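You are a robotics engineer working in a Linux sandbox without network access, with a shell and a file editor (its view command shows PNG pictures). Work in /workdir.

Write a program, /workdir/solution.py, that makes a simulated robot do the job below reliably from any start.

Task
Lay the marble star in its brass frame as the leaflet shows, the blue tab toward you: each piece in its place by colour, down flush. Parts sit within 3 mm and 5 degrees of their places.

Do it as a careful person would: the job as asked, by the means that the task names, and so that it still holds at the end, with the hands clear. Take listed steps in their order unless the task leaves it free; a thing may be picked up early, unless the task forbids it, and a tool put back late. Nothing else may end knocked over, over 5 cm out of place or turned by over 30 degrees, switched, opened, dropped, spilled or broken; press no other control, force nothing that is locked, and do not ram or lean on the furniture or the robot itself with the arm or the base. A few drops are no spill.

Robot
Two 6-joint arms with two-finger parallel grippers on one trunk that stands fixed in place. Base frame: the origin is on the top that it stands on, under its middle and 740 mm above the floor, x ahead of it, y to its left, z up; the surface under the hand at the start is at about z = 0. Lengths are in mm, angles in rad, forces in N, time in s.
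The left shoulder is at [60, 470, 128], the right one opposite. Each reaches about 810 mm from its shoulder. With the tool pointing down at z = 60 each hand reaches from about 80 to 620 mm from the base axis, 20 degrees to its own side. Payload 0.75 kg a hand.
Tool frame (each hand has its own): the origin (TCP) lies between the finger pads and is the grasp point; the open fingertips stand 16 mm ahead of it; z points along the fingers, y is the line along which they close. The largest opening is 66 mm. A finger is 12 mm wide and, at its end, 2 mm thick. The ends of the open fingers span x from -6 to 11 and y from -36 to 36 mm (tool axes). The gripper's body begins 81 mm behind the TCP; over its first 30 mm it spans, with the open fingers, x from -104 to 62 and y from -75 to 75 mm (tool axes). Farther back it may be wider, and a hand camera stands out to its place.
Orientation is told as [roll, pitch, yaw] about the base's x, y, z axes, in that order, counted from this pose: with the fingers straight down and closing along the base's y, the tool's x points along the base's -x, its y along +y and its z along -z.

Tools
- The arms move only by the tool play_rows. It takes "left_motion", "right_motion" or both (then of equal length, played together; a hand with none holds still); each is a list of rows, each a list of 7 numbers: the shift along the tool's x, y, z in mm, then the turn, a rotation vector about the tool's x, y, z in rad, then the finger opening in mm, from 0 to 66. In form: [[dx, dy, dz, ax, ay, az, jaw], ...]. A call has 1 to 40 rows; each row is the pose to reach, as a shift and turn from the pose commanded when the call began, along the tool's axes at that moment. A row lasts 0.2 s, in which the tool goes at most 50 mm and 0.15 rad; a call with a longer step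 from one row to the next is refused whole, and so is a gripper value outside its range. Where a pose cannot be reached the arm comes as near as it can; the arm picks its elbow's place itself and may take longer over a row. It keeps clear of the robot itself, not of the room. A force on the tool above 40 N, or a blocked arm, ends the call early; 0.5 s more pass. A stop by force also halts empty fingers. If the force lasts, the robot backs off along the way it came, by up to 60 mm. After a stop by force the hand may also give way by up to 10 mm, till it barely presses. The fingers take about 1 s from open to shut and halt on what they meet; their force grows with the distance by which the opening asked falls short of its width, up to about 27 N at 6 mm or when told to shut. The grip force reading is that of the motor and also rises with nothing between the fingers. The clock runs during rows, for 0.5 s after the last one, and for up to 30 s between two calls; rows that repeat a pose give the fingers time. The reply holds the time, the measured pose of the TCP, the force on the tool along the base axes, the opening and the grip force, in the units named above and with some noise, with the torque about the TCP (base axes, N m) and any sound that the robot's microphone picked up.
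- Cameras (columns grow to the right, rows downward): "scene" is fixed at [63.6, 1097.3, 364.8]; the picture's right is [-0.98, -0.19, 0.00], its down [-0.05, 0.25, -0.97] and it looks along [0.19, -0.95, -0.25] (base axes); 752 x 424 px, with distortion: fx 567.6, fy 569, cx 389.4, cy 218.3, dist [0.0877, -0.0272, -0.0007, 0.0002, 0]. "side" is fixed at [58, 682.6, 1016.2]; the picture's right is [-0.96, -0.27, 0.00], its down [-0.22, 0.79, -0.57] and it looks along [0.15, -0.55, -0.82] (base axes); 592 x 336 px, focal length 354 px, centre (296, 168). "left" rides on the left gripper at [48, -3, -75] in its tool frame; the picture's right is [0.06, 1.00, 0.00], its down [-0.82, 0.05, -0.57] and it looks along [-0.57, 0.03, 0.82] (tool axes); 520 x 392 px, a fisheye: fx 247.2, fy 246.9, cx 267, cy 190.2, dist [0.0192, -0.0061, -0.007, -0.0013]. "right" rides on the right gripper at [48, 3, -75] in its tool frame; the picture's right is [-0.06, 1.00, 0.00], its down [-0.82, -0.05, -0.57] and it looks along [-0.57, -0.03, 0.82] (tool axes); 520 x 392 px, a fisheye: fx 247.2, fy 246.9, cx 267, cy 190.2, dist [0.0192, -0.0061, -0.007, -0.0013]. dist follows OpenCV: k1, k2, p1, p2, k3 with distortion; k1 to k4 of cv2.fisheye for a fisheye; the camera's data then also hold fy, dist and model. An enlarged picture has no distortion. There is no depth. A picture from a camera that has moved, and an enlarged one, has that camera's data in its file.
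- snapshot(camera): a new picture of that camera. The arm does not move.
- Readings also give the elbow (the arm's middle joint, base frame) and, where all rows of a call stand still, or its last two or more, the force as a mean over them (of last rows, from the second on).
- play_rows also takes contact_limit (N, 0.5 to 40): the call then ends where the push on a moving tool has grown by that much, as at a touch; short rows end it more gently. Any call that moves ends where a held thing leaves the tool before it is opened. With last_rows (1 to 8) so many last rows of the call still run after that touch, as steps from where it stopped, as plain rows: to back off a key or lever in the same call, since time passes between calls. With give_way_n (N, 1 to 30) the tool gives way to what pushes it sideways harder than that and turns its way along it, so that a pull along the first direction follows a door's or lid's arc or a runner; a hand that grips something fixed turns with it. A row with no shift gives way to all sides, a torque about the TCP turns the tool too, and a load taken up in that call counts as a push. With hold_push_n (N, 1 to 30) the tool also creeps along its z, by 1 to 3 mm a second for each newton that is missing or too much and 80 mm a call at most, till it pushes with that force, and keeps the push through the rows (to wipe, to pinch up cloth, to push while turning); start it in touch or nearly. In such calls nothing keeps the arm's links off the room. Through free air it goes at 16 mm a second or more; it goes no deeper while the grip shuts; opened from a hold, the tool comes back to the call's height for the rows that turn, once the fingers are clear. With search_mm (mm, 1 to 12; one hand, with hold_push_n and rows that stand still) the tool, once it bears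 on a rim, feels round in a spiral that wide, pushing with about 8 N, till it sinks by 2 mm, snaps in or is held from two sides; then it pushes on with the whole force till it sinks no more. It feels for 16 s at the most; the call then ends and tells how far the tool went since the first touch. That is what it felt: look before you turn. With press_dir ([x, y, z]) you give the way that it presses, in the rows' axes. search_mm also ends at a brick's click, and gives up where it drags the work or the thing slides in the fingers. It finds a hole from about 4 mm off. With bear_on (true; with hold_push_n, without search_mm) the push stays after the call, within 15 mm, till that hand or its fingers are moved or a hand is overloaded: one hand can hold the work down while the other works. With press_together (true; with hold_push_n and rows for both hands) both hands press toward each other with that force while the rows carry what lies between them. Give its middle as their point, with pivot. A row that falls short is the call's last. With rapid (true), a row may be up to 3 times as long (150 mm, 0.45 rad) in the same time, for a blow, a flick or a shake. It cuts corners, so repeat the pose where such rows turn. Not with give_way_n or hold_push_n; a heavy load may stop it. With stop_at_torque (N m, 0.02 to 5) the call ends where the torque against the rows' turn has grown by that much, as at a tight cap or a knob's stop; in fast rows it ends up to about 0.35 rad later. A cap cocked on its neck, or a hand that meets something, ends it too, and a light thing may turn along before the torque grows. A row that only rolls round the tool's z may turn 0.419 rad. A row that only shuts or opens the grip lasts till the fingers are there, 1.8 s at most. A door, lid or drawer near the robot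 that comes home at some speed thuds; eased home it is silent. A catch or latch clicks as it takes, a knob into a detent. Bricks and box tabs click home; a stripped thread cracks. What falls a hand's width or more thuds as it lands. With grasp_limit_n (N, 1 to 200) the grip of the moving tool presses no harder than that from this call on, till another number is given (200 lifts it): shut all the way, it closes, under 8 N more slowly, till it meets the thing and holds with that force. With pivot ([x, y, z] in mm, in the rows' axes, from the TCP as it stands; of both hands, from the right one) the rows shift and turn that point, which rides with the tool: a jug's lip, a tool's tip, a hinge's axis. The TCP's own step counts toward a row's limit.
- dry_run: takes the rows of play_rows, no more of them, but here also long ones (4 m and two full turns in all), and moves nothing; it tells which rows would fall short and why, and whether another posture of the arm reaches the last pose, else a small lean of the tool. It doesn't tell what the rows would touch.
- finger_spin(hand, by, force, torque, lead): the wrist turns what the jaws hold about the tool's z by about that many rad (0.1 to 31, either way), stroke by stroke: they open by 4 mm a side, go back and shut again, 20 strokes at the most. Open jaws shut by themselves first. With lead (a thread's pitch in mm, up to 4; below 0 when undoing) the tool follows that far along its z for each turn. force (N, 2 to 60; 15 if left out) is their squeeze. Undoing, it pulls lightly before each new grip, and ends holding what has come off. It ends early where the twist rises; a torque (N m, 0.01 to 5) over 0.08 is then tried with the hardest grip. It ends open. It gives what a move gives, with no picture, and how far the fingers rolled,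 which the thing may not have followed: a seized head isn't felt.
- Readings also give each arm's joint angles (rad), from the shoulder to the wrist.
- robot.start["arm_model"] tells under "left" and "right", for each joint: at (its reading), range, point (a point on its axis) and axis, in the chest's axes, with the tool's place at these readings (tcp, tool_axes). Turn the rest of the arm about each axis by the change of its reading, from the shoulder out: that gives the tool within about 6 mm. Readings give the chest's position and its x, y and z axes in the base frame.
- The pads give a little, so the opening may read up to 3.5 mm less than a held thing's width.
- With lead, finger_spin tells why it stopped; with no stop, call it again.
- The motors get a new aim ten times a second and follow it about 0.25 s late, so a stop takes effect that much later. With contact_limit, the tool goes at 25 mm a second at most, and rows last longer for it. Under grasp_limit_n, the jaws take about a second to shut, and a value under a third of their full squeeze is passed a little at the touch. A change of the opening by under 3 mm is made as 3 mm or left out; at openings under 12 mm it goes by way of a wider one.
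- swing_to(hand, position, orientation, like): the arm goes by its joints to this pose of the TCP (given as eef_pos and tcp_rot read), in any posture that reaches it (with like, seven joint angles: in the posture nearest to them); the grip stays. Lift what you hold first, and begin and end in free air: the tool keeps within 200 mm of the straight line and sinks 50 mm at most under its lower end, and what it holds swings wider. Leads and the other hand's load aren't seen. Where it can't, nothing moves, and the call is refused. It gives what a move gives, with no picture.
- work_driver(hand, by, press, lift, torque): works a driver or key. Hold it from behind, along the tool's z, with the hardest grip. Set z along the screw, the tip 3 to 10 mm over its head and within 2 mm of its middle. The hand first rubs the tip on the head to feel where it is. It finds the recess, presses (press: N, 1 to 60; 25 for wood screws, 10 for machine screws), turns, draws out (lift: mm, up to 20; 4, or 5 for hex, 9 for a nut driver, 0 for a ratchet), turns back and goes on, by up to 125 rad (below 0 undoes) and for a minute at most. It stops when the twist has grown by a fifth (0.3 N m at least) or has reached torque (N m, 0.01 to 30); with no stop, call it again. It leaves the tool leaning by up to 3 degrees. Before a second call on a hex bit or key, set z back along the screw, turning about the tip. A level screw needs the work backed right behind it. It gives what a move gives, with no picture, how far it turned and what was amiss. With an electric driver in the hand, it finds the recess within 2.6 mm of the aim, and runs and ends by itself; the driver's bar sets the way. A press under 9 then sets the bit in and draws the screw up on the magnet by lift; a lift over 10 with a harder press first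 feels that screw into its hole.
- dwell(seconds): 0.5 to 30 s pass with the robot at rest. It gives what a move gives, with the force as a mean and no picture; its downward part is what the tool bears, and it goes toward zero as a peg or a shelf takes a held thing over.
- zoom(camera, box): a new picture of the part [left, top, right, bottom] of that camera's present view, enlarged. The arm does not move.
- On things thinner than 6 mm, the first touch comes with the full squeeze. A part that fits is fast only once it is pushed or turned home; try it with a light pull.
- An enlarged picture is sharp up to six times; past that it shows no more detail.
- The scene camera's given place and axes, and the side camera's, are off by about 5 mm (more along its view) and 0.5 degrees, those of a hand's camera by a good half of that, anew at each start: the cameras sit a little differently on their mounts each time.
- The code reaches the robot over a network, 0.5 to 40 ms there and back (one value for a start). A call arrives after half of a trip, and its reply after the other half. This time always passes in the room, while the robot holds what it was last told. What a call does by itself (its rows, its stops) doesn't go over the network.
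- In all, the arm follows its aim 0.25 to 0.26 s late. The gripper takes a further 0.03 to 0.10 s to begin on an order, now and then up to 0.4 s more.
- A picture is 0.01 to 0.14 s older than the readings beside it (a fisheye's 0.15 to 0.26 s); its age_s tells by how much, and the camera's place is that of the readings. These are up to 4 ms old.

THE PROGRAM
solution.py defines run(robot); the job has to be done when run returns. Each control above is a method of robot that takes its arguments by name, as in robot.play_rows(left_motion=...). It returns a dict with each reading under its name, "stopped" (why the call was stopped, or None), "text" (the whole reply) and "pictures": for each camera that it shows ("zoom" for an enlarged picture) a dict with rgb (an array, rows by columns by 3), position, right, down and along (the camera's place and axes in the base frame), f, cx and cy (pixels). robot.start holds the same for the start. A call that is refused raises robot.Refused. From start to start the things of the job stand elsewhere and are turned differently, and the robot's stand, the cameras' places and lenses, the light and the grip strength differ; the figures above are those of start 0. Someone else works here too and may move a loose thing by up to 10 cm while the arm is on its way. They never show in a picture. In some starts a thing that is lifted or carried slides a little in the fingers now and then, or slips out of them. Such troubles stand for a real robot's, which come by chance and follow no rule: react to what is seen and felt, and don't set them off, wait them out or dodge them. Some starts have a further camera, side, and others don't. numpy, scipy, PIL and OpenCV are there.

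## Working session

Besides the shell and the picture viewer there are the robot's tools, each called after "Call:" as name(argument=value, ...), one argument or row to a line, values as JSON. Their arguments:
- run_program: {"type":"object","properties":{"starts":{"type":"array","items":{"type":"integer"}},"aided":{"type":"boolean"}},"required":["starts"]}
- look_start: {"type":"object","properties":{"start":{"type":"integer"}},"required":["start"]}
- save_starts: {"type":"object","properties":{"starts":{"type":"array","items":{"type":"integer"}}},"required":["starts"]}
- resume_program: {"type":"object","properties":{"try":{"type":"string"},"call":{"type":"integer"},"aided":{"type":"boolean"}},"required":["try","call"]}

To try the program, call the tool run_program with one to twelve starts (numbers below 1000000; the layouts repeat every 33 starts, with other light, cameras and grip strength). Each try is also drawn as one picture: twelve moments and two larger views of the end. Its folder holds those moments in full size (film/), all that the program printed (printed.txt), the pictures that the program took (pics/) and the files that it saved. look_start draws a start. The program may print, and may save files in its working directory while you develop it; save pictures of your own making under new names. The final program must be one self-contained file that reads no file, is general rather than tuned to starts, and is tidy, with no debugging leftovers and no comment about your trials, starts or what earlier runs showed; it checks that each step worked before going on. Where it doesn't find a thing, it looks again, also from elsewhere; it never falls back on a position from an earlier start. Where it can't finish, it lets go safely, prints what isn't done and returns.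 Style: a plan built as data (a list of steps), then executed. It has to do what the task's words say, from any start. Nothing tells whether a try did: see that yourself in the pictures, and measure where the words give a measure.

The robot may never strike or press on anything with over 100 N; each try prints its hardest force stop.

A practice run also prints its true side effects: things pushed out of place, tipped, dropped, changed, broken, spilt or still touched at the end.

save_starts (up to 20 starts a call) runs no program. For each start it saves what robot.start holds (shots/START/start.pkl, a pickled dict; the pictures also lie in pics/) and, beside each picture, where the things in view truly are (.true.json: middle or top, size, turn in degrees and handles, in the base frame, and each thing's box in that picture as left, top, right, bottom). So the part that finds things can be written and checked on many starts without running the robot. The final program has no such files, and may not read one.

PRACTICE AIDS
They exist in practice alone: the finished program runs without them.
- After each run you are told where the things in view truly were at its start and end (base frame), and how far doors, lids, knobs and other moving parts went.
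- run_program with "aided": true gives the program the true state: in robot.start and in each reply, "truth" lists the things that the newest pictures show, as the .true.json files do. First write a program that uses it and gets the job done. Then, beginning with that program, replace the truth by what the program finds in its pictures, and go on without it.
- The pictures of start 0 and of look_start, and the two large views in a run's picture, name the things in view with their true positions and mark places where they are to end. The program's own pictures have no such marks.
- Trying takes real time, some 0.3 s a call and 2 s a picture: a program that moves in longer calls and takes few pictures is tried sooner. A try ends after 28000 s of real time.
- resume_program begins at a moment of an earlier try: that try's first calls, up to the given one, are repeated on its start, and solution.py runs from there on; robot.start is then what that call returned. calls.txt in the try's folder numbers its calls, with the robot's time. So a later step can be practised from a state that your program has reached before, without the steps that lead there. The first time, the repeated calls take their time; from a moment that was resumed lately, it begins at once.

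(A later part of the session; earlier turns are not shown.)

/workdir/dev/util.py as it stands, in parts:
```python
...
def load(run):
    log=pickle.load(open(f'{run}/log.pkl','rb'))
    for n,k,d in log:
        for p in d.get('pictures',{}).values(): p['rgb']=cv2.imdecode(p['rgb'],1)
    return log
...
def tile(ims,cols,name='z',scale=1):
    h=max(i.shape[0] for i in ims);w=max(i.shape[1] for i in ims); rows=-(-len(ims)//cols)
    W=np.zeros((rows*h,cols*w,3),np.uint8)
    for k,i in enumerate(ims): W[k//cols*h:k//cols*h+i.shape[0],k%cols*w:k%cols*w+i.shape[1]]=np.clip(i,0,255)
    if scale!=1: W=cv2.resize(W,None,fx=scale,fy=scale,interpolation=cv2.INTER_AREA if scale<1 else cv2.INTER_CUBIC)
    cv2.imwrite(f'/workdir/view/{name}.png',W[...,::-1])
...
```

```bash
cd /workdir && cat src/2_vision.py
```

```text
# ---------------------------------------------------------------- pictures and edge fitting

TIP_Z = 16.0            # fingertips ahead of the TCP
PAD_X = 3.0             # middle of the fingertips along the tool's x
OPEN = 66.0


class View:
    """A picture of a hand's fisheye camera, with the place from which it is believed to be taken."""

    def __init__(self, picture, camera, gains):
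        self.picture, self.camera, self.gains = picture, camera, gains
        self.rgb = (picture["rgb"] * gains).astype(np.float32)
        self.focal = np.array([picture["f"], picture.get("fy", picture["f"])])
        self.centre = np.array([picture["cx"], picture["cy"]]) - 0.5
        self.hidden = np.ones(self.rgb.shape[:2], np.uint8)
        self.hidden[2:-2, 2:-2] = 0
        v, u = np.indices(self.hidden.shape)
        self.hidden[np.hypot(u - self.centre[0], v - self.centre[1]) > 1.03 * self.focal[0]] = 1

    def pixels(self, X):
        x, y, z = np.moveaxis(apply(inverse(self.camera), X), -1, 0)
        r = np.hypot(x, y) + 1e-9
        angle = np.minimum(np.arctan2(r, z), 1.5)
        bent = angle * np.polyval([*self.picture["dist"][::-1], 1.0], angle ** 2)
        return np.stack([x, y], -1) * (bent / r)[..., None] * self.focal + self.centre

    def colours(self, uv):
        return sample(self.rgb, uv)

    def shows(self, uv):
        return sample(self.hidden, uv, cv2.INTER_NEAREST, 1) == 0

    def mask(self, corners, grow=0):
        """The pixels covered by the convex body with these corners."""
        mixed = corners[:, None] + (corners[None] - corners[:, None]) * np.array([0.25, 0.5])[:, None, None, None]
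        hull = cv2.convexHull(self.pixels(mixed.reshape(-1, 3)).astype(np.float32))
        mask = cv2.fillConvexPoly(np.zeros_like(self.hidden), np.round(hull * 8).astype(np.int32), 1, shift=3)
        if grow:
            disc = cv2.getStructuringElement(cv2.MORPH_ELLIPSE, (2 * abs(grow) + 1,) * 2)
            mask = cv2.dilate(mask, disc) if grow > 0 else cv2.erode(mask, disc)
        return mask

    def hide_fingers(self, tool, gap):
        for side in (1, -1):
            y = gap / 2
            blade = [[9, y, 16], [-2, y, 16], [9, y + 1, 16], [-17, y, -75], [20, y + 14, -28], [-17, y + 30, -75]]
            knuckle = [[17, y + 10, -20], [24, y + 36, -30], [24, 130, -50], [-17, 130, -75], [-17, y + 10, -75]]
            for part in (blade, knuckle):
                self.hidden |= self.mask(apply(tool, np.array(part) * [1, side, 1]), 3)
        self.hidden[int(0.89 * len(self.hidden)):] = 1


def sample(image, uv, method=cv2.INTER_LINEAR, outside=0):
    """The image's values at an array of pixel positions."""
    grid = np.asarray(uv, np.float32).reshape(-1, 2)
    padded = np.zeros((len(grid) // 1024 + 1, 1024, 2), np.float32)
    padded.reshape(-1, 2)[:len(grid)] = grid
    values = cv2.remap(image, padded, None, method, borderValue=outside)
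    return values.reshape(-1, *image.shape[2:])[:len(grid)].reshape(np.shape(uv)[:-1] + image.shape[2:])


@dataclass
class Edges:
    """Points on a model's visible edges, in the model's axes."""
    points: np.ndarray
    along: np.ndarray
    outward: np.ndarray
    kind: np.ndarray

    def __getitem__(self, keep):
        return Edges(self.points[keep], self.along[keep], self.outward[keep], self.kind[keep])

    @staticmethod
    def line(a, b, outward, kind, count, margin):
        points = a + (b - a) * np.linspace(margin, 1 - margin, count)[:, None]
        return Edges(points, np.tile(unit(b - a), (count, 1)), np.tile(outward, (count, 1)), np.full(count, kind))

    @staticmethod
    def join(parts):
        return Edges(*(np.concatenate(column) for column in zip(*(vars(part).values() for part in parts))))


@dataclass
class Fit:
    pose: np.ndarray
    support: float = 0.0        # share of the visible edge points that lie on edges of the picture
    count: int = 0              # number of those points
    information: np.ndarray = None


def match_edges(view, T, edges, radius, feature):
    """Search across each edge point for the sharpest drop of feature(colour profiles, kinds)."""
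    world = apply(T, edges.points)
    uv = view.pixels(world)
    along = unit(view.pixels(world + 0.1 * edges.along @ T[:3, :3].T) - uv)
    across = along[:, ::-1] * [1, -1]
    across *= np.sign(((view.pixels(world + 0.1 * edges.outward @ T[:3, :3].T) - uv) * across).sum(1))[:, None]
    offsets = np.arange(-radius - 1.5, radius + 1.6, 0.5)
    lines = uv[:, None] + offsets[:, None] * across[:, None]
    profiles = np.mean([view.colours(lines + k * along[:, None]) for k in (-1.5, 0, 1.5)], 0)
    values = feature(profiles, edges.kind)
    drop, offsets = values[:, :-4] - values[:, 4:], offsets[2:-2]
    before, here, after = drop[:, :-2], drop[:, 1:-1], drop[:, 2:]
    usable = view.shows(lines[:, 3:-3])
    score = here * ((here >= before) & (here >= after) & usable) * np.exp(-0.5 * (offsets[1:-1] / radius) ** 2)
    rows, best = np.arange(len(uv)), score.argmax(1)
    a, b, c = before[rows, best], here[rows, best], after[rows, best]
    shift = offsets[best + 1] + 0.25 * (a - c) / np.minimum(a - 2 * b + c, -1e-6)
    visible = view.shows(uv)
    return uv + across * np.clip(shift, -radius, radius)[:, None], across, visible, visible & (score[rows, best] > 5)


def fit_pose(view, T, model, feature, radii, prior, sigmas):
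    """Move pose T till the edges model(T) lie on the picture's, held near the prior pose by the sigmas.

    Blur shifts each kind of edge by a fraction of a pixel; these shifts are fitted along with the pose.
    """
    fit = Fit(T)
    for radius in radii:
        edges = model(T)
        found, across, visible, matched = match_edges(view, T, edges, radius, feature)
        if matched.sum() < 8:
            return Fit(T)
        edges, found, across = edges[matched], found[matched], across[matched]
        kinds = (edges.kind[:, None] == np.unique(edges.kind)).astype(float)
        stiffness = np.r_[1 / np.asarray(sigmas, float), np.full(kinds.shape[1], 1 / 0.3)] ** 2
        blur = np.zeros(kinds.shape[1])

        def miss(T):
            return ((view.pixels(apply(T, edges.points)) - found) * across).sum(1) + kinds @ blur

        for _ in range(4):
            r = miss(T)
            J = np.c_[np.stack([(miss(T @ screw(d)) - r) / 1e-4 for d in 1e-4 * np.eye(6)], 1), kinds]
            weight = 1 / (1 + (r / (0.25 * radius)) ** 2) / (0.4 * radius) ** 2
            H = J.T @ (J * weight[:, None])
            gradient = J.T @ (r * weight) + stiffness * np.r_[unscrew(inverse(prior) @ T), blur]
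            change = -np.linalg.solve(H + np.diag(stiffness), gradient)
            T, blur = T @ screw(change[:6]), blur + change[6:]
        count = int((abs(miss(T)) < 0.9).sum())
        information = H[:6, :6] - H[:6, 6:] @ np.linalg.solve(H[6:, 6:] + np.diag(stiffness[6:]), H[6:, :6])
        fit = Fit(T, count / visible.sum(), count, information)
    return fit


def darkness(profiles, kinds):
    return -profiles.mean(-1)


def fit_fingers(view, tool, gap):
    """The tool's pose as the outlines of its fingertips show it."""
    parts = []
    for side in (1, -1):
        near, far, root, back = np.array([[8.7, 0, 16], [-1.8, 0, 16], [-9.4, 0, -30], [17.3, 10.6, -20]])
        for a, b, outward, count in ((near, far, [0, -1, 0], 6), (far, root, [-0.3, -1, 0], 16),
                                     (near, back, [1, 0, 0], 16)):
            a, b = ((v + [0, gap / 2, 0]) * [1, side, 1] for v in (a, b))
            parts.append(Edges.line(a, b, np.array(outward) * [1.0, side, 1], 0, count, 1 / count))
    edges = Edges.join(parts)
    lens = inverse(tool) @ view.camera
    edges = Edges(apply(inverse(lens), edges.points), edges.along @ lens[:3, :3], edges.outward @ lens[:3, :3],
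                  edges.kind)
    fit = fit_pose(view, view.camera, lambda T: edges, darkness, (14, 10, 6, 4, 2, 2), view.camera,
                   [2, 2, 4, 0.005, 0.005, 0.005])
    fit.pose = fit.pose @ inverse(lens)
    return fit


# ---------------------------------------------------------------- seeing the frame

# Mixes of red, green and blue that are higher inside an edge than outside, by the kind of edge.
EDGE_KINDS = {"strip top": (1, 0, -1), "strip foot": (1, 0, -1), "white": (0, 0, 1),
              "green": (-1.3, 1, 0.5), "black": (-1, -0.3, 0.7), "red": (0.7, -1.5, 0.8), "yellow": (0.6, 0.6, -0.5)}
KIND = {name: number for number, name in enumerate(EDGE_KINDS)}


def frame_feature(profiles, kinds):
    return (profiles * np.array(list(EDGE_KINDS.values()))[kinds][:, None]).sum(-1)


def frame_edges(eye, laid, count=9):
    """The frame's edges that show from the point eye; laid maps the filled pockets to their colours."""
    solids = [(inset(cell.polygon, 0.9), "white") for cell in BORDER]
    solids += [(inset(cell.polygon, 1.7), colour) for cell, colour in laid.items()]

    def sight_line(X, z):
        return X + (eye - X) * ((z - X[:, 2:]) / (eye[2] - X[:, 2:]))

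    walls, tops = [], []
    for cell in POCKETS:
        if cell in laid:
            continue
        hole = inset(cell.polygon, STRIP_HALF)
        for a, b, n in zip(hole, np.roll(hole, -1, 0), at_height(normals(hole), 0)):
            slope = (eye[:2] - a) @ n[:2] / eye[2]
            if 0 < slope < 1.1:
                z, other, kind = STRIP_TOP - 0.3, -THICK, "strip top"
            elif slope < -0.3:
                z, other, kind = -THICK + 0.1, STRIP_TOP, "strip foot"
            else:
                continue
            line = Edges.line(at_height(a, z), at_height(b, z), -n, KIND[kind], count, 0.1)
            walls.append(line[depth_in(hole, sight_line(line.points, other) - 2 * n) > 1.5])
    if walls:
        walls = Edges.join(walls)
        above = sight_line(walls.points, 0)
        tops.append(walls[np.max([depth_in(solid, above) for solid, _ in solids], 0) < -0.7])
    for solid, colour in solids:
        for a, b, n in zip(solid, np.roll(solid, -1, 0), at_height(normals(solid), 0)):
            if (eye[:2] - a) @ n[:2] < 0.1 * eye[2]:
                tops.append(Edges.line(at_height(a, 0), at_height(b, 0), n, KIND[colour],
                                       count if colour == "white" else count // 2, 0.15))
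    return Edges.join(tops)


def fit_frame(view, guess, laid, radii=(6, 4, 2, 2), sigmas=(4, 4, 3, 0.02, 0.02, 0.02)):
    def model(T):
        return frame_edges((inverse(T) @ view.camera)[:3, 3], laid)

    return fit_pose(view, guess, model, frame_feature, radii, guess, sigmas)


class TopView:
    """A picture laid out on the level z, on a grid of the table."""
    STEP = 2.0

    def __init__(self, view, z, low=(-60, -720), high=(800, 720)):
        self.low = np.array(low, float)
        axes = [np.arange(a, b, self.STEP) for a, b in zip(low, high)]
        self.points = at_height(np.stack(np.meshgrid(*axes, indexing="ij"), -1), z)
        uv = view.pixels(self.points)
        self.rgb = view.colours(uv)
        self.steepness = unit(view.camera[:3, 3] - self.points)[..., 2]
        self.seen = view.shows(uv) & (self.steepness > 0.5)

    @classmethod
    def stencil(cls, polygons, yaw, reach):
        """The cells of a square patch of the grid that lie in the polygons, turned about its middle."""
        axis = np.arange(-int(reach / cls.STEP), int(reach / cls.STEP) + 1) * cls.STEP
        grid = np.stack(np.meshgrid(axis, axis, indexing="ij"), -1) @ turn(UP * yaw)[:2, :2]
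        return np.any([depth_in(polygon, grid) > 0 for polygon in polygons], 0).astype(np.float32)

    @staticmethod
    def mean(values, stencil):
        return cv2.filter2D(values.astype(np.float32), -1, stencil / stencil.sum(), borderType=cv2.BORDER_CONSTANT)


def find_frame(view):
    """Look for the ring of white marble round the grey pockets anywhere on the table."""
    top = TopView(view, FLUSH_Z)
    blue = top.rgb[..., 2] / np.median(top.rgb[top.seen][:, 2])
    light = np.clip(blue - 1, -0.5, 0.6) * top.seen
    border = [cell.polygon for cell in BORDER]
    rest = [cell.polygon for cell in POCKETS]
    best = []
    for yaw in np.linspace(-EIGHTH / 2, EIGHTH / 2, 10, endpoint=False):
        score = top.mean(light, top.stencil(border, yaw, 150)) - top.mean(light, top.stencil(rest, yaw, 150))
        best.append((score.max(), flat(*top.points.reshape(-1, 3)[score.argmax()], yaw)))
    guess = max(best, key=lambda entry: entry[0])[1]
    fit = fit_frame(view, guess, {}, (8, 6, 5, 4, 3, 2, 2), (15, 15, 15, 0.08, 0.08, 0.08))
    if fit.support < 0.6 or fit.count < 150:
        return None
    tab = at_height(np.stack(np.meshgrid(np.linspace(-152, -138, 5), np.linspace(-18, 18, 9)), -1), -15)
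    balance = white_balance(view, fit.pose) / view.gains

    def blueness(T):
        uv = view.pixels(apply(T, tab))
        return np.mean(view.shows(uv) & ((view.colours(uv) * balance) @ [-1.3, 0, 1] > 0))

    fit.pose = max((fit.pose @ flat(0, 0, 0, k * EIGHTH) for k in range(8)), key=blueness)
    return fit if blueness(fit.pose) > 0.15 else None


def white_balance(view, frame):
    """Gains that bring the frame's white marble to a neutral 200."""
    spots = np.concatenate([at_height(inset(cell.polygon, m), 0) for cell in BORDER for m in (6, 9, 12, 15)])
    uv = view.pixels(apply(frame, spots))
    return view.gains * 200 / np.median(view.colours(uv)[view.shows(uv)], 0)
```

```bash
cd /workdir && cat src/4_arm.py && cat dev/logger.py dev/util.py dev/collect.py
```

```text
# ---------------------------------------------------------------- the arms

JOINTS = [0, 1, 3, 4, 5, 6]             # the readings hold a seventh joint that does not move
FRICTION = np.array([4.0, 15.0, 8.0, 6.0, 7.0, 5.0]) * 1e-3     # half the dead band of each joint
SAG = np.array([0.0, 2.7, 1.6, 1.0, 1.0, 0.0]) * 1e-3           # rad per N m of gravity
FLEX = np.zeros(6)                                              # bending that the readings miss, rad per N m
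FLEX_SPREAD = np.array([0.1, 2.0, 2.0, 4.0, 4.0, 0.1]) * 1e-3
MAX_REACH = 597.0                       # shoulder to wrist, with the elbow still a little bent


class Chain:
    """An arm's kinematics, from the robot's own model of it."""

    def __init__(self, start, hand):
        model, chest = start["arm_model"][hand], np.array(start["chest position"])
        self.home = np.array(model["at"])[JOINTS]
        self.limits = np.array(model["range"])[JOINTS]
        self.pivots = np.array(model["point"])[JOINTS] + chest
        self.axes = unit(np.array(model["axis"])[JOINTS])
        self.tool = pose(Rotation.from_matrix(np.array(model["tool_axes"]).T).as_matrix(), model["tcp"] + chest)
        self.shoulder = self.pivots[1]
        self.wrist = apply(inverse(self.tool), self.pivots[4])

    def links(self, q):
        """The tool's pose, and each joint's axis and pivot."""
        T, axes, pivots = np.eye(4), np.empty((6, 3)), np.empty((6, 3))
        for j, R in enumerate(turn(self.axes * (q - self.home)[:, None])):
            axes[j], pivots[j] = T[:3, :3] @ self.axes[j], apply(T, self.pivots[j])
            T = T @ pose(R, self.pivots[j] - R @ self.pivots[j])
        return T @ self.tool, axes, pivots

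    def forward(self, q):
        return self.links(q)[0]

    def linearised(self, q, goal):
        """The tool's Jacobian and its way to the goal."""
        T, axes, pivots = self.links(q)
        way = np.r_[goal[:3, 3] - T[:3, 3], unscrew(goal @ inverse(T))[3:]]
        return np.r_[np.cross(axes, T[:3, 3] - pivots).T, axes.T], way

    def solve(self, goal, q):
        for _ in range(40):
            change = np.linalg.lstsq(*self.linearised(q, goal), rcond=None)[0]
            q = q + change * min(1.0, 0.25 / (abs(change).max() + 1e-12))
            if abs(change).max() < 1e-5:
                return q
        return None

    def posture(self, goal):
        """Elbow-up joint angles for a tool that points downward, or None if it is out of reach."""
        out = apply(goal, self.wrist) - self.shoulder
        if not 135 < np.linalg.norm(out) < MAX_REACH + 4:
            return None
        bearing = np.arctan2(out[1], out[0])
        bend = 2 * np.arccos(np.linalg.norm(out) / 606)
        lift = np.pi / 2 - np.arctan2(out[2], np.hypot(*out[:2])) - bend / 2 - 0.197
        roll = wrap(yaw_of(goal @ pose(DOWN)) - bearing)
        return self.solve(goal, np.array([bearing * self.axes[0, 2], lift, bend + 0.197, 0,
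                                          np.pi - lift - bend - 0.197, roll * np.sign(self.axes[5, 2])]))

    def allows(self, q, margin=0.06):
        return q is not None and bool(np.all((q > self.limits[:, 0] + margin) & (q < self.limits[:, 1] - margin)))

    def gravity(self, q, load=0.0):
        """The torque of gravity about each joint in N m, with a load in kg."""
        T, axes, pivots = self.links(q)
        torque = np.zeros(6)
        for mass, centre, carriers in ((0.8, (pivots[1] + pivots[2]) / 2, 2), (0.9, pivots[3], 4),
                                       (0.9, apply(T, [0, 0, -120]), 6), (load, T[:3, 3], 6)):
            torque[:carriers] -= 9.81e-3 * mass * np.cross(axes, centre - pivots)[:carriers, 2]
        return torque


class Stopped(Exception):
    """A move ended early."""


class Arm:
    """One arm. Its poses are those of the real tool: the readings, corrected by the calibration."""

    def __init__(self, robot, hand):
        self.robot, self.hand = robot, hand
        self.chain = Chain(robot.start, hand)
        self.reply = robot.start
        self.offsets, self.flex = np.zeros(6), np.zeros(6)
        self.drift = np.zeros(6)
        self.gains = np.ones(3)
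        self.load = 0.0
        self.jaw = OPEN
        self.read_mount = inverse(self.read_pose()) @ picture_pose(robot.start["pictures"][hand])
        self.mount = self.read_mount
        self.command = None
        self.q = self.read_joints()

    def read(self, name):
        return np.array(self.reply[f"{self.hand}_{name}"])

    def read_pose(self):
        return pose(Rotation.from_euler("xyz", self.read("tcp_rot")).as_matrix() @ DOWN, self.read("eef_pos"))

    def read_joints(self):
        """The joint angles that best agree with both their coarse readings and the tool's finer one."""
        q = self.read("joint angles")[JOINTS]
        J, way = self.chain.linearised(q, self.read_pose())
        weight = np.array([10, 10, 10, 1500, 1500, 1500])
        return q + np.linalg.lstsq(np.r_[J * weight[:, None], 1500 * np.eye(6)], np.r_[way * weight, np.zeros(6)],
                                   rcond=None)[0]

    @property
    def gap(self):
        return float(self.read("finger_gap"))

    @property
    def tool(self):
        return self.tool_at(self.q)

    def hidden_bend(self, q):
        return self.offsets + self.flex * self.chain.gravity(q, self.load)

    def tool_at(self, q):
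        return self.chain.forward(q + self.hidden_bend(q))

    def joints_for(self, tool):
        q = self.chain.posture(tool)
        return None if q is None else q - self.hidden_bend(q - self.offsets)

    def reaches(self, tool):
        return (np.linalg.norm(apply(tool, self.chain.wrist) - self.chain.shoulder) < MAX_REACH
                and self.chain.allows(self.joints_for(tool)))

    def aim_for(self, q):
        """The command that brings the joints to q, apart from friction."""
        return q - SAG * self.chain.gravity(q, self.load) - self.drift

    def look(self):
        picture = self.robot.snapshot(camera=self.hand)["pictures"][self.hand]
        view = View(picture, self.tool @ self.mount, self.gains)
        view.hide_fingers(self.tool, self.gap)
        return view

    def note(self, reply):
        self.reply = reply
        self.q = self.read_joints()

    def take_command(self, lift=0.0):
        """Give the arm a known command, near where it stands."""
        aim = self.chain.forward(self.aim_for(self.q))
        self.command = raised(aim, lift)
        angles = Rotation.from_matrix(self.command[:3, :3] @ DOWN).as_euler("xyz")
        self.note(self.robot.swing_to(hand=self.hand, position=self.command[:3, 3].tolist(),
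                                      orientation=angles.tolist(), like=self.read("joint angles").tolist()))

    def play(self, aims, **options):
        """Command the joint angles one after the other, a row each."""
        poses = []
        for q in aims:
            last = poses[-1] if poses else self.command
            way = unscrew(inverse(last) @ self.chain.forward(q))
            parts = int(max(np.linalg.norm(way[:3]) / 48, np.linalg.norm(way[3:]) / 0.145)) + 1
            poses += [last @ screw(way * (k + 1) / parts) for k in range(parts)]
        while poses:
            rows = []
            for T in poses[:40]:
                row = unscrew(inverse(self.command) @ T)
                if np.linalg.norm(row[3:]) > 2.5:
                    break
                rows.append([*row.tolist(), float(self.jaw)])
            self.note(self.robot.play_rows(**{self.hand + "_motion": rows}, **options))
            self.command, poses = poses[len(rows) - 1], poses[len(rows):]
            if self.reply["stopped"]:
                reason = self.reply["stopped"]
                self.take_command(lift=8)
                raise Stopped(reason)

    def line(self, start, goal, stride=30.0):
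        """Tool poses along the straight way to the goal, with the wrist rolling evenly inside its range."""
        def bearing(p):
            return np.arctan2(*(p - self.chain.shoulder)[1::-1])

        def split(T):
            axis = np.cross(-UP, T[:3, 2])
            lean = unit(axis) * tilt_of(T)
            return np.r_[T[:3, 3], lean, wrap(yaw_of(turn(-lean) @ T[:3, :3] @ DOWN) - bearing(T[:3, 3]))]

        a, b = split(start), split(goal)
        count = max(1, int(np.ceil(np.linalg.norm(b[:3] - a[:3]) / stride)))
        while True:
            way = [pose(turn(x[3:6]) @ turn(UP * (bearing(x[:3]) + x[6])) @ DOWN, x[:3])
                   for x in np.linspace(a, b, count + 1)]
            if max(np.linalg.norm(unscrew(inverse(A) @ B)[3:]) for A, B in zip(way, way[1:])) < 0.11:
                return way[1:]
            count += 1 + count // 4

    def move(self, *tools, stride=30.0):
        """Go through the poses in straight lines, leading each joint by its friction."""
        way = [self.tool]
        for tool in tools:
            way += self.line(way[-1], tool, stride)
        q, lead, aims = self.q, np.zeros(6), []
        for tool in way[1:]:
            last, q = q, self.joints_for(tool)
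            if q is None:
                q = last
            lead = np.clip(lead + 2 * (q - last), -0.8 * FRICTION, 0.8 * FRICTION)
            aims.append(self.aim_for(q) + lead)
        self.play(aims + aims[-1:])

    def settle(self, tool, rows=24):
        """Come to rest at a pose close by: a dying tremble of the command cancels the joints' friction."""
        q = self.joints_for(tool)
        start, aim = self.aim_for(self.q), self.aim_for(q)
        k = np.arange(rows)[:, None]
        tremble = FRICTION * (1.35 - 0.95 * k / rows) * (-1.0) ** (k // 2)
        self.play([*(start + (aim - start) * np.minimum(1, (k + 1) / (0.4 * rows)) + tremble), aim, aim])
        self.drift += 0.4 * np.clip(self.q - q, -0.01, 0.01)

    def grip(self, jaw):
        self.jaw = jaw
        self.play([self.chain.solve(self.command, self.q)] * 2)


def picture_pose(picture):
    axes = np.array([picture["right"], picture["down"], picture["along"]]).T
    return pose(Rotation.from_matrix(axes).as_matrix(), picture["position"])


@dataclass
class Sighting:
    """The frame as a hand's camera saw it."""
    arm: Arm
    q: np.ndarray
    gravity: np.ndarray
    seen: np.ndarray        # the frame's pose in the camera's axes


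def calibrate(sightings):
    """Fit the arms' joint offsets and bending so that all sightings show one level frame; returns its pose."""
    arms = list({id(s.arm): s.arm for s in sightings}.values())
    first = sightings[0].arm.tool_at(sightings[0].q) @ sightings[0].arm.mount @ sightings[0].seen
    spread = np.r_[[0.015, 0.015, 0.015, 0.04, 0.04, 0.04], FLEX_SPREAD, [0.4, 0.4, 0.4, 0.004, 0.004, 0.004]]

    def unpack(x):
        frame = flat(first[0, 3] + x[0], first[1, 3] + x[1], FLUSH_Z, yaw_of(first) + 0.01 * x[2])
        return frame, dict(zip(arms, x[3:].reshape(len(arms), -1) * spread))

    def misfit(x):
        frame, values = unpack(x)
        misses = [x[3:]]
        for s in sightings:
            v = values[s.arm]
            tool = s.arm.chain.forward(s.q + v[:6] + (FLEX + v[6:12]) * s.gravity)
            seen_tool = frame @ inverse(s.arm.mount @ screw(v[12:]) @ s.seen)
            misses.append(unscrew(inverse(tool) @ seen_tool) / [0.35, 0.35, 0.35, 0.002, 0.002, 0.002])
        return np.concatenate(misses)

    x = least_squares(misfit, np.zeros(3 + len(spread) * len(arms))).x
    x = least_squares(misfit, x, loss="soft_l1", f_scale=2).x
    frame, values = unpack(x)
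    for arm, v in values.items():
        arm.offsets, arm.flex, arm.mount = v[:6], FLEX + v[6:12], arm.mount @ screw(v[12:])
    return frame, misfit(x)[len(x) - 3:].reshape(-1, 6)




# ---- dev only
import pickle as _pk, time as _time, traceback as _tb
class _Logger:
    def __init__(s, robot):
        s._r=robot; s.start=robot.start; s.Refused=robot.Refused
        s.log=[('start',{},s._pack(robot.start))]; s.t0=_time.time()
    def _pack(s,r,pics=True):
        d={k:v for k,v in r.items() if k!='pictures'}
        d['pictures']={c:{**p,'rgb':cv2.imencode('.png',np.array(p['rgb']))[1]} for c,p in r.get('pictures',{}).items()} if pics else {}
        return d
    def __getattr__(s,name):
        def f(**k):
            try: r=getattr(s._r,name)(**k)
            except s.Refused as e:
                s.log.append((name,k,{'refused':str(e)})); print('REFUSED',name,e); raise
            s.log.append((name,k,s._pack(r,name in('snapshot','zoom')))); return r
        return f
_run=run
def run(robot):
    L=_Logger(robot)
    try: _run(L)
    finally:
        _pk.dump(L.log,open('log.pkl','wb')); print('wall %.0f s'%(_time.time()-L.t0))
import sys,glob,pickle,types,numpy as np,cv2
np.set_printoptions(suppress=True,linewidth=200,precision=2)
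def lib():
    m=types.ModuleType('S'); sys.modules['S']=m
    exec(compile(''.join(open(f).read() for f in sorted(glob.glob('/workdir/src/*.py'))),'/workdir/solution.py','exec'),m.__dict__); return m
S=lib()
def load(run):
    log=pickle.load(open(f'{run}/log.pkl','rb'))
    for n,k,d in log:
        for p in d.get('pictures',{}).values(): p['rgb']=cv2.imdecode(p['rgb'],1)
    return log
class Fake:
    def __init__(s,log): s.start=log[0][2]
def shots(run):
    log=load(run); arms={h:S.Arm(Fake(log),h) for h in('left','right')}
    return log,arms,[(h,tag,log[i][2]['pictures'][h],q,qc) for h,tag,i,q,qc in pickle.load(open(f'{run}/meta.pkl','rb'))]
def view(a,p,q,gap=66):
    v=S.View(p,a.tool_at(q)@a.mount,a.gains); v.hide_fingers(a.tool_at(q),gap); return v
def tile(ims,cols,name='z',scale=1):
    h=max(i.shape[0] for i in ims);w=max(i.shape[1] for i in ims); rows=-(-len(ims)//cols)
    W=np.zeros((rows*h,cols*w,3),np.uint8)
    for k,i in enumerate(ims): W[k//cols*h:k//cols*h+i.shape[0],k%cols*w:k%cols*w+i.shape[1]]=np.clip(i,0,255)
    if scale!=1: W=cv2.resize(W,None,fx=scale,fy=scale,interpolation=cv2.INTER_AREA if scale<1 else cv2.INTER_CUBIC)
    cv2.imwrite(f'/workdir/view/{name}.png',W[...,::-1])
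def calibrated(run,verbose=False):
    log,arms,sh=shots(run); sights=[]
    for h,a in arms.items():
        ms=[]
        for hh,tag,p,q,qc in sh:
            if hh==h and tag in('survey','frame'):
                v=S.View(p,a.tool_at(q)@a.read_mount,a.gains); f=S.fit_fingers(v,a.tool_at(q),66)
                ms.append(S.unscrew(S.inverse(a.read_mount)@S.inverse(f.pose)@v.camera))
        a.mount=a.read_mount@S.screw(np.median(ms,0))
        if verbose: print(h,'mount',np.median(ms,0)*[1,1,1,57,57,57],np.std(ms,0)*[1,1,1,57,57,57])
        for hh,tag,p,q,qc in sh:
            if hh!=h or tag not in('frame','calib'): continue
            v=view(a,p,q)
            if tag=='frame':
                f=S.find_frame(v); a.gains=S.white_balance(v,f.pose); own=[]
            else:
                f=S.fit_frame(v,F,{},(12,8,6,4,2,2),(8,8,8,.04,.04,.04))
            own.append(S.Sighting(a,q,a.chain.gravity(q),S.inverse(v.camera)@f.pose))
            F,r=S.calibrate(own)
            if verbose: print('  ',tag,round(f.support,2),f.count,S.unscrew(F),end=';')
        sights+=own
    F,r=S.calibrate(sights)
    if verbose:
        print('\nframe',S.unscrew(F),'rms',np.sqrt((r**2).mean(0)))
        for h,a in arms.items(): print(h,'off',np.degrees(a.offsets),'flex',a.flex*1e3,'gains',a.gains)
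    return log,arms,sh,F
def run(robot):
    arms=[Arm(robot,h) for h in('left','right')]; meta=[]
    def tp(x,y,z,yaw=0,pitch=0): return pose(turn(UP*yaw)@turn([0,pitch,0])@DOWN,(x,y,z))
    def shot(a,tag):
        v=a.look(); meta.append((a.hand,tag,len(robot.log)-1,a.q.copy(),a.chain.solve(a.command,a.q))); return v
    for a,s in zip(arms,(1,-1)):
        a.take_command(); a.move(tp(300,470*s,280))
    for a,s in zip(arms,(1,-1)):
        for x,y in((510,400),(350,400),(200,300)):
            a.move(tp(x,y*s,280)); shot(a,'survey')
        a.move(tp(300,60*s,220,0,0.35)); f=find_frame(shot(a,'frame'))
        print(a.hand,f and (f.support,f.count,unscrew(f.pose).round(3)))
        c=f.pose[:3,3] if f else [320,0,0]
        a.move(tp(c[0]-20,c[1]+40*s,200,0,-0.35)); shot(a,'leaflet')
        for dx,dy,z,yaw,pit in((0,40,130,-1.9,0),(-60,0,90,-0.5,0),(0,70,80,0.9,0),(30,90,100,-1.2,0),(-70,-30,140,0.3,0.15)):
            T=tp(c[0]+dx,c[1]+dy*s,z,yaw*s,pit)
            while not a.reaches(T): T=flat(-5,10*s,0)@T
            a.move(T); a.settle(T); shot(a,'calib')
        a.move(tp(300,200*s,200))
        if 'truth' in robot.start:
            ps=sorted([t for t in robot.start['truth'] if t['centre'][1]*s>120],key=lambda t:np.hypot(t['centre'][0]-60,t['centre'][1]-470*s))
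            ps=[t for t in ps if a.reaches(tp(*t['centre'][:2],110,0)) and (t['centre'][0]<430 or t['centre'][1]*s>400)]
            for t in (ps[0],ps[len(ps)//2],ps[-1]):
                T=tp(*t['centre'][:2],80,np.random.default_rng(len(meta)).uniform(-1,1)*.7)
                if not a.reaches(T): continue
                a.move(raised(a.tool,30),raised(T,30),T); a.settle(T); shot(a,'piece')
        a.move(raised(a.tool,40),tp(300,470*s,280))
    import pickle; pickle.dump(meta,open('meta.pkl','wb'))
```

```bash
cd /workdir && cat dev/a9.py dev/a8.py; ls runs runs/008_start1; cat runs/008_start1/printed.txt; cat shots/0/pics/000_side.true.json | head -c 1500
```

```text
from util import *
from scipy.optimize import least_squares
D=pickle.load(open('sights.pkl','rb'))
def run(d,name,zs=1e-6,sc=1e-6,base=1e-6,btilt=1e-6,flex=1,mnt=1,show=False):
    sp=np.r_[[.015,.015,.015,.04,.04,.04],np.array([.1,2,2,4,4,.1])*1e-3*flex,np.array([.4,.4,.4,.004,.004,.004])*mnt,[base]*3,[btilt]*2,0]
    G=[s[1].gravity(s[3]) for s in d]
    def res(x):
        F=S.flat(320+x[0]*10,20+x[1]*10,29+x[3]*zs,x[2]*.01); V=dict(zip(('left','right'),x[5:].reshape(2,-1)*sp)); r=[x[3:]]
        for (h,ch,m,q,seen,qc),g in zip(d,G):
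            v=V[h]; B=S.flat(*ch.shoulder); tool=B@S.screw(v[18:])@S.inverse(B)@ch.forward(q+v[:6]+v[6:12]*g); sn=seen.copy(); sn[:3,3]*=1+x[4]*sc
            r.append(S.unscrew(S.inverse(tool)@F@S.inverse(m@S.screw(v[12:18])@sn))/[.35,.35,.35,.002,.002,.002])
        return np.concatenate(r)
    o=least_squares(res,np.zeros(5+2*len(sp)),method='lm'); x=o.x; r=res(x)[len(x)-3:].reshape(-1,6)
    print(name,'cost %.0f'%(2*o.cost),'rms',np.sqrt((r**2).mean(0)),'z %.1f s %.2f'%(29+x[3]*zs,52*(1+x[4]*sc)))
    if show:
        for v in x[5:].reshape(2,-1)*sp: print('    ',np.degrees(v[:6]),v[7:11]*1e3,v[12:15],v[18:21],np.degrees(v[21:23]))
for d in D:
    run(d,'plain'); run(d,'z+scale',zs=5,sc=.02,show=True); run(d,'z+scale+base',zs=5,sc=.02,base=3,show=True); run(d,'all',zs=5,sc=.02,base=3,btilt=.01);print()
from util import *
from scipy.optimize import least_squares
def sights(run):
    log,arms,sh,F=pickle.load(open(run,'rb')); out=[]
    for h,a in arms.items():
        ms=[]
        for hh,tag,p,q,qc in sh:
            if hh==h and tag in('survey','frame'):
                v=S.View(p,a.tool_at(q)@a.read_mount,a.gains); f=S.fit_fingers(v,a.tool_at(q),66)
                ms.append(S.unscrew(S.inverse(a.read_mount)@S.inverse(f.pose)@v.camera))
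        m=a.read_mount@S.screw(np.median(ms,0))
        for hh,tag,p,q,qc in sh:
            if hh==h and tag in('frame','calib','leaflet'):
                v=view(a,p,q); f=S.fit_frame(v,F,{},(8,6,4,2,2),(20,20,20,.2,.2,.2)); out.append((h,a.chain,m,q,S.inverse(v.camera)@f.pose,qc))
    return out
def s0():
    log=pickle.load(open('../runs/006_start0/log.pkl','rb')); arms={h:S.Arm(Fake(log),h) for h in('left','right')}; out=[]
    for h,p,d,T,info in pickle.load(open('fits2.pkl','rb')):
        a=arms[h]; a.note(d); q=a.q
        v=S.View(p,a.tool@a.read_mount,a.gains); f=S.fit_fingers(v,a.tool,66)
        if not hasattr(a,'ms'): a.ms=[]
        a.ms.append(S.unscrew(S.inverse(a.read_mount)@S.inverse(f.pose)@v.camera)); v.hide_fingers(f.pose,66)
        f=S.fit_frame(v,v.camera@T,{},(4,2,2),(20,20,20,.2,.2,.2)); out.append([h,a.chain,None,q,S.inverse(v.camera)@f.pose,None])
    for o in out: a=arms[o[0]]; o[2]=a.read_mount@S.screw(np.median(a.ms,0))
    return out
D=[s0(),sights('c1.pkl'),sights('c2.pkl')]; pickle.dump(D,open('sights.pkl','wb'))
runs:
003_start0
004_start0
005_start0
006_start0
007_start0
008_start1
008_start2

runs/008_start1:
calls.txt
film
film.png
log.pkl
meta.pkl
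pics
printed.txt
solution.py
left (np.float64(0.9920424403183024), 374, array([ 3.43587e+02,  2.27810e+01,  3.18300e+01,  2.00000e-02,
       -1.60000e-02, -2.90000e-02]))
right None
wall 91 s
{"time_s": 0.0, "things": [{"name": "green marble diamond", "centre": [110.0, 164.0, 9.0], "size": [85.0, 36.0, 18.0], "yaw": 148.0, "tilt": 0, "foot_top_z": [0.0, 18.0], "box": [315, 207, 335, 228]}, {"name": "black marble diamond", "centre": [566.0, -311.0, 9.0], "size": [85.0, 36.0, 18.0], "yaw": -105.0, "tilt": 0, "foot_top_z": [0.0, 18.0], "box": [236, 83, 249, 98]}, {"name": "green marble diamond", "centre": [424.0, 390.0, 9.0], "size": [85.0, 36.0, 18.0], "yaw": -76.0, "tilt": 0, "foot_top_z": [0.0, 18.0], "box": [197, 253, 210, 273]}, {"name": "black marble diamond", "centre": [347.0, -294.0, 9.0], "size": [85.0, 36.0, 18.0], "yaw": -107.0, "tilt": 0, "foot_top_z": [0.0, 18.0], "box": [287, 96, 298, 111]}, {"name": "green marble diamond", "centre": [418.0, 263.0, 9.0], "size": [85.0, 36.0, 18.0], "yaw": -41.0, "tilt": 0, "foot_top_z": [0.0, 18.0], "box": [216, 210, 229, 231]}, {"name": "black marble diamond", "centre": [443.0, -258.0, 9.0], "size": [85.0, 36.0, 18.0], "yaw": 114.0, "tilt": 0, "foot_top_z": [0.0, 18.0], "box": [262, 96, 271, 114]}, {"name": "green marble diamond", "centre": [209.0, -137.0, 9.0], "size": [85.0, 36.0, 18.0], "yaw": -176.0, "tilt": 0, "foot_top_z": [0.0, 18.0], "box": [306, 135, 328, 145]}, {"name": "black marble diamond", "centre": [268.0, 414.0, 9.0], "size": [85.0, 36.0, 18.0], "yaw": 52.0, "tilt": 0, "foot_top_z": [0.0, 18.0], "box": [238, 270, 264, 290]}, {"name": "yellow marble square", "centre": [301.0, 269.0, 9.0], "size": [49.0, 
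```

View /workdir/start0/pics/000_side.png

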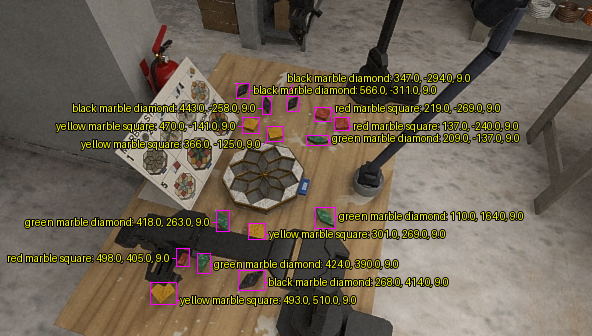

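```bash
cd /workdir/dev && cat > b1.py <<'E'
from util import *
log,arms,sh,F=pickle.load(open('c1.pkl','rb'))
print([(h,t) for h,t,*_ in sh])
ims=[p['rgb']*arms[h].gains for h,t,p,q,qc in sh if h=='left']
tile(ims[:12],3)
E
python3 b1.py
```

```text
[('left', 'survey'), ('left', 'survey'), ('left', 'survey'), ('left', 'frame'), ('left', 'leaflet'), ('left', 'calib'), ('left', 'calib'), ('left', 'calib'), ('left', 'calib'), ('left', 'calib'), ('left', 'piece'), ('left', 'piece'), ('left', 'piece'), ('right', 'survey'), ('right', 'survey'), ('right', 'survey'), ('right', 'frame'), ('right', 'leaflet'), ('right', 'calib'), ('right', 'calib'), ('right', 'calib'), ('right', 'calib'), ('right', 'calib'), ('right', 'piece'), ('right', 'piece'), ('right', 'piece')]
```

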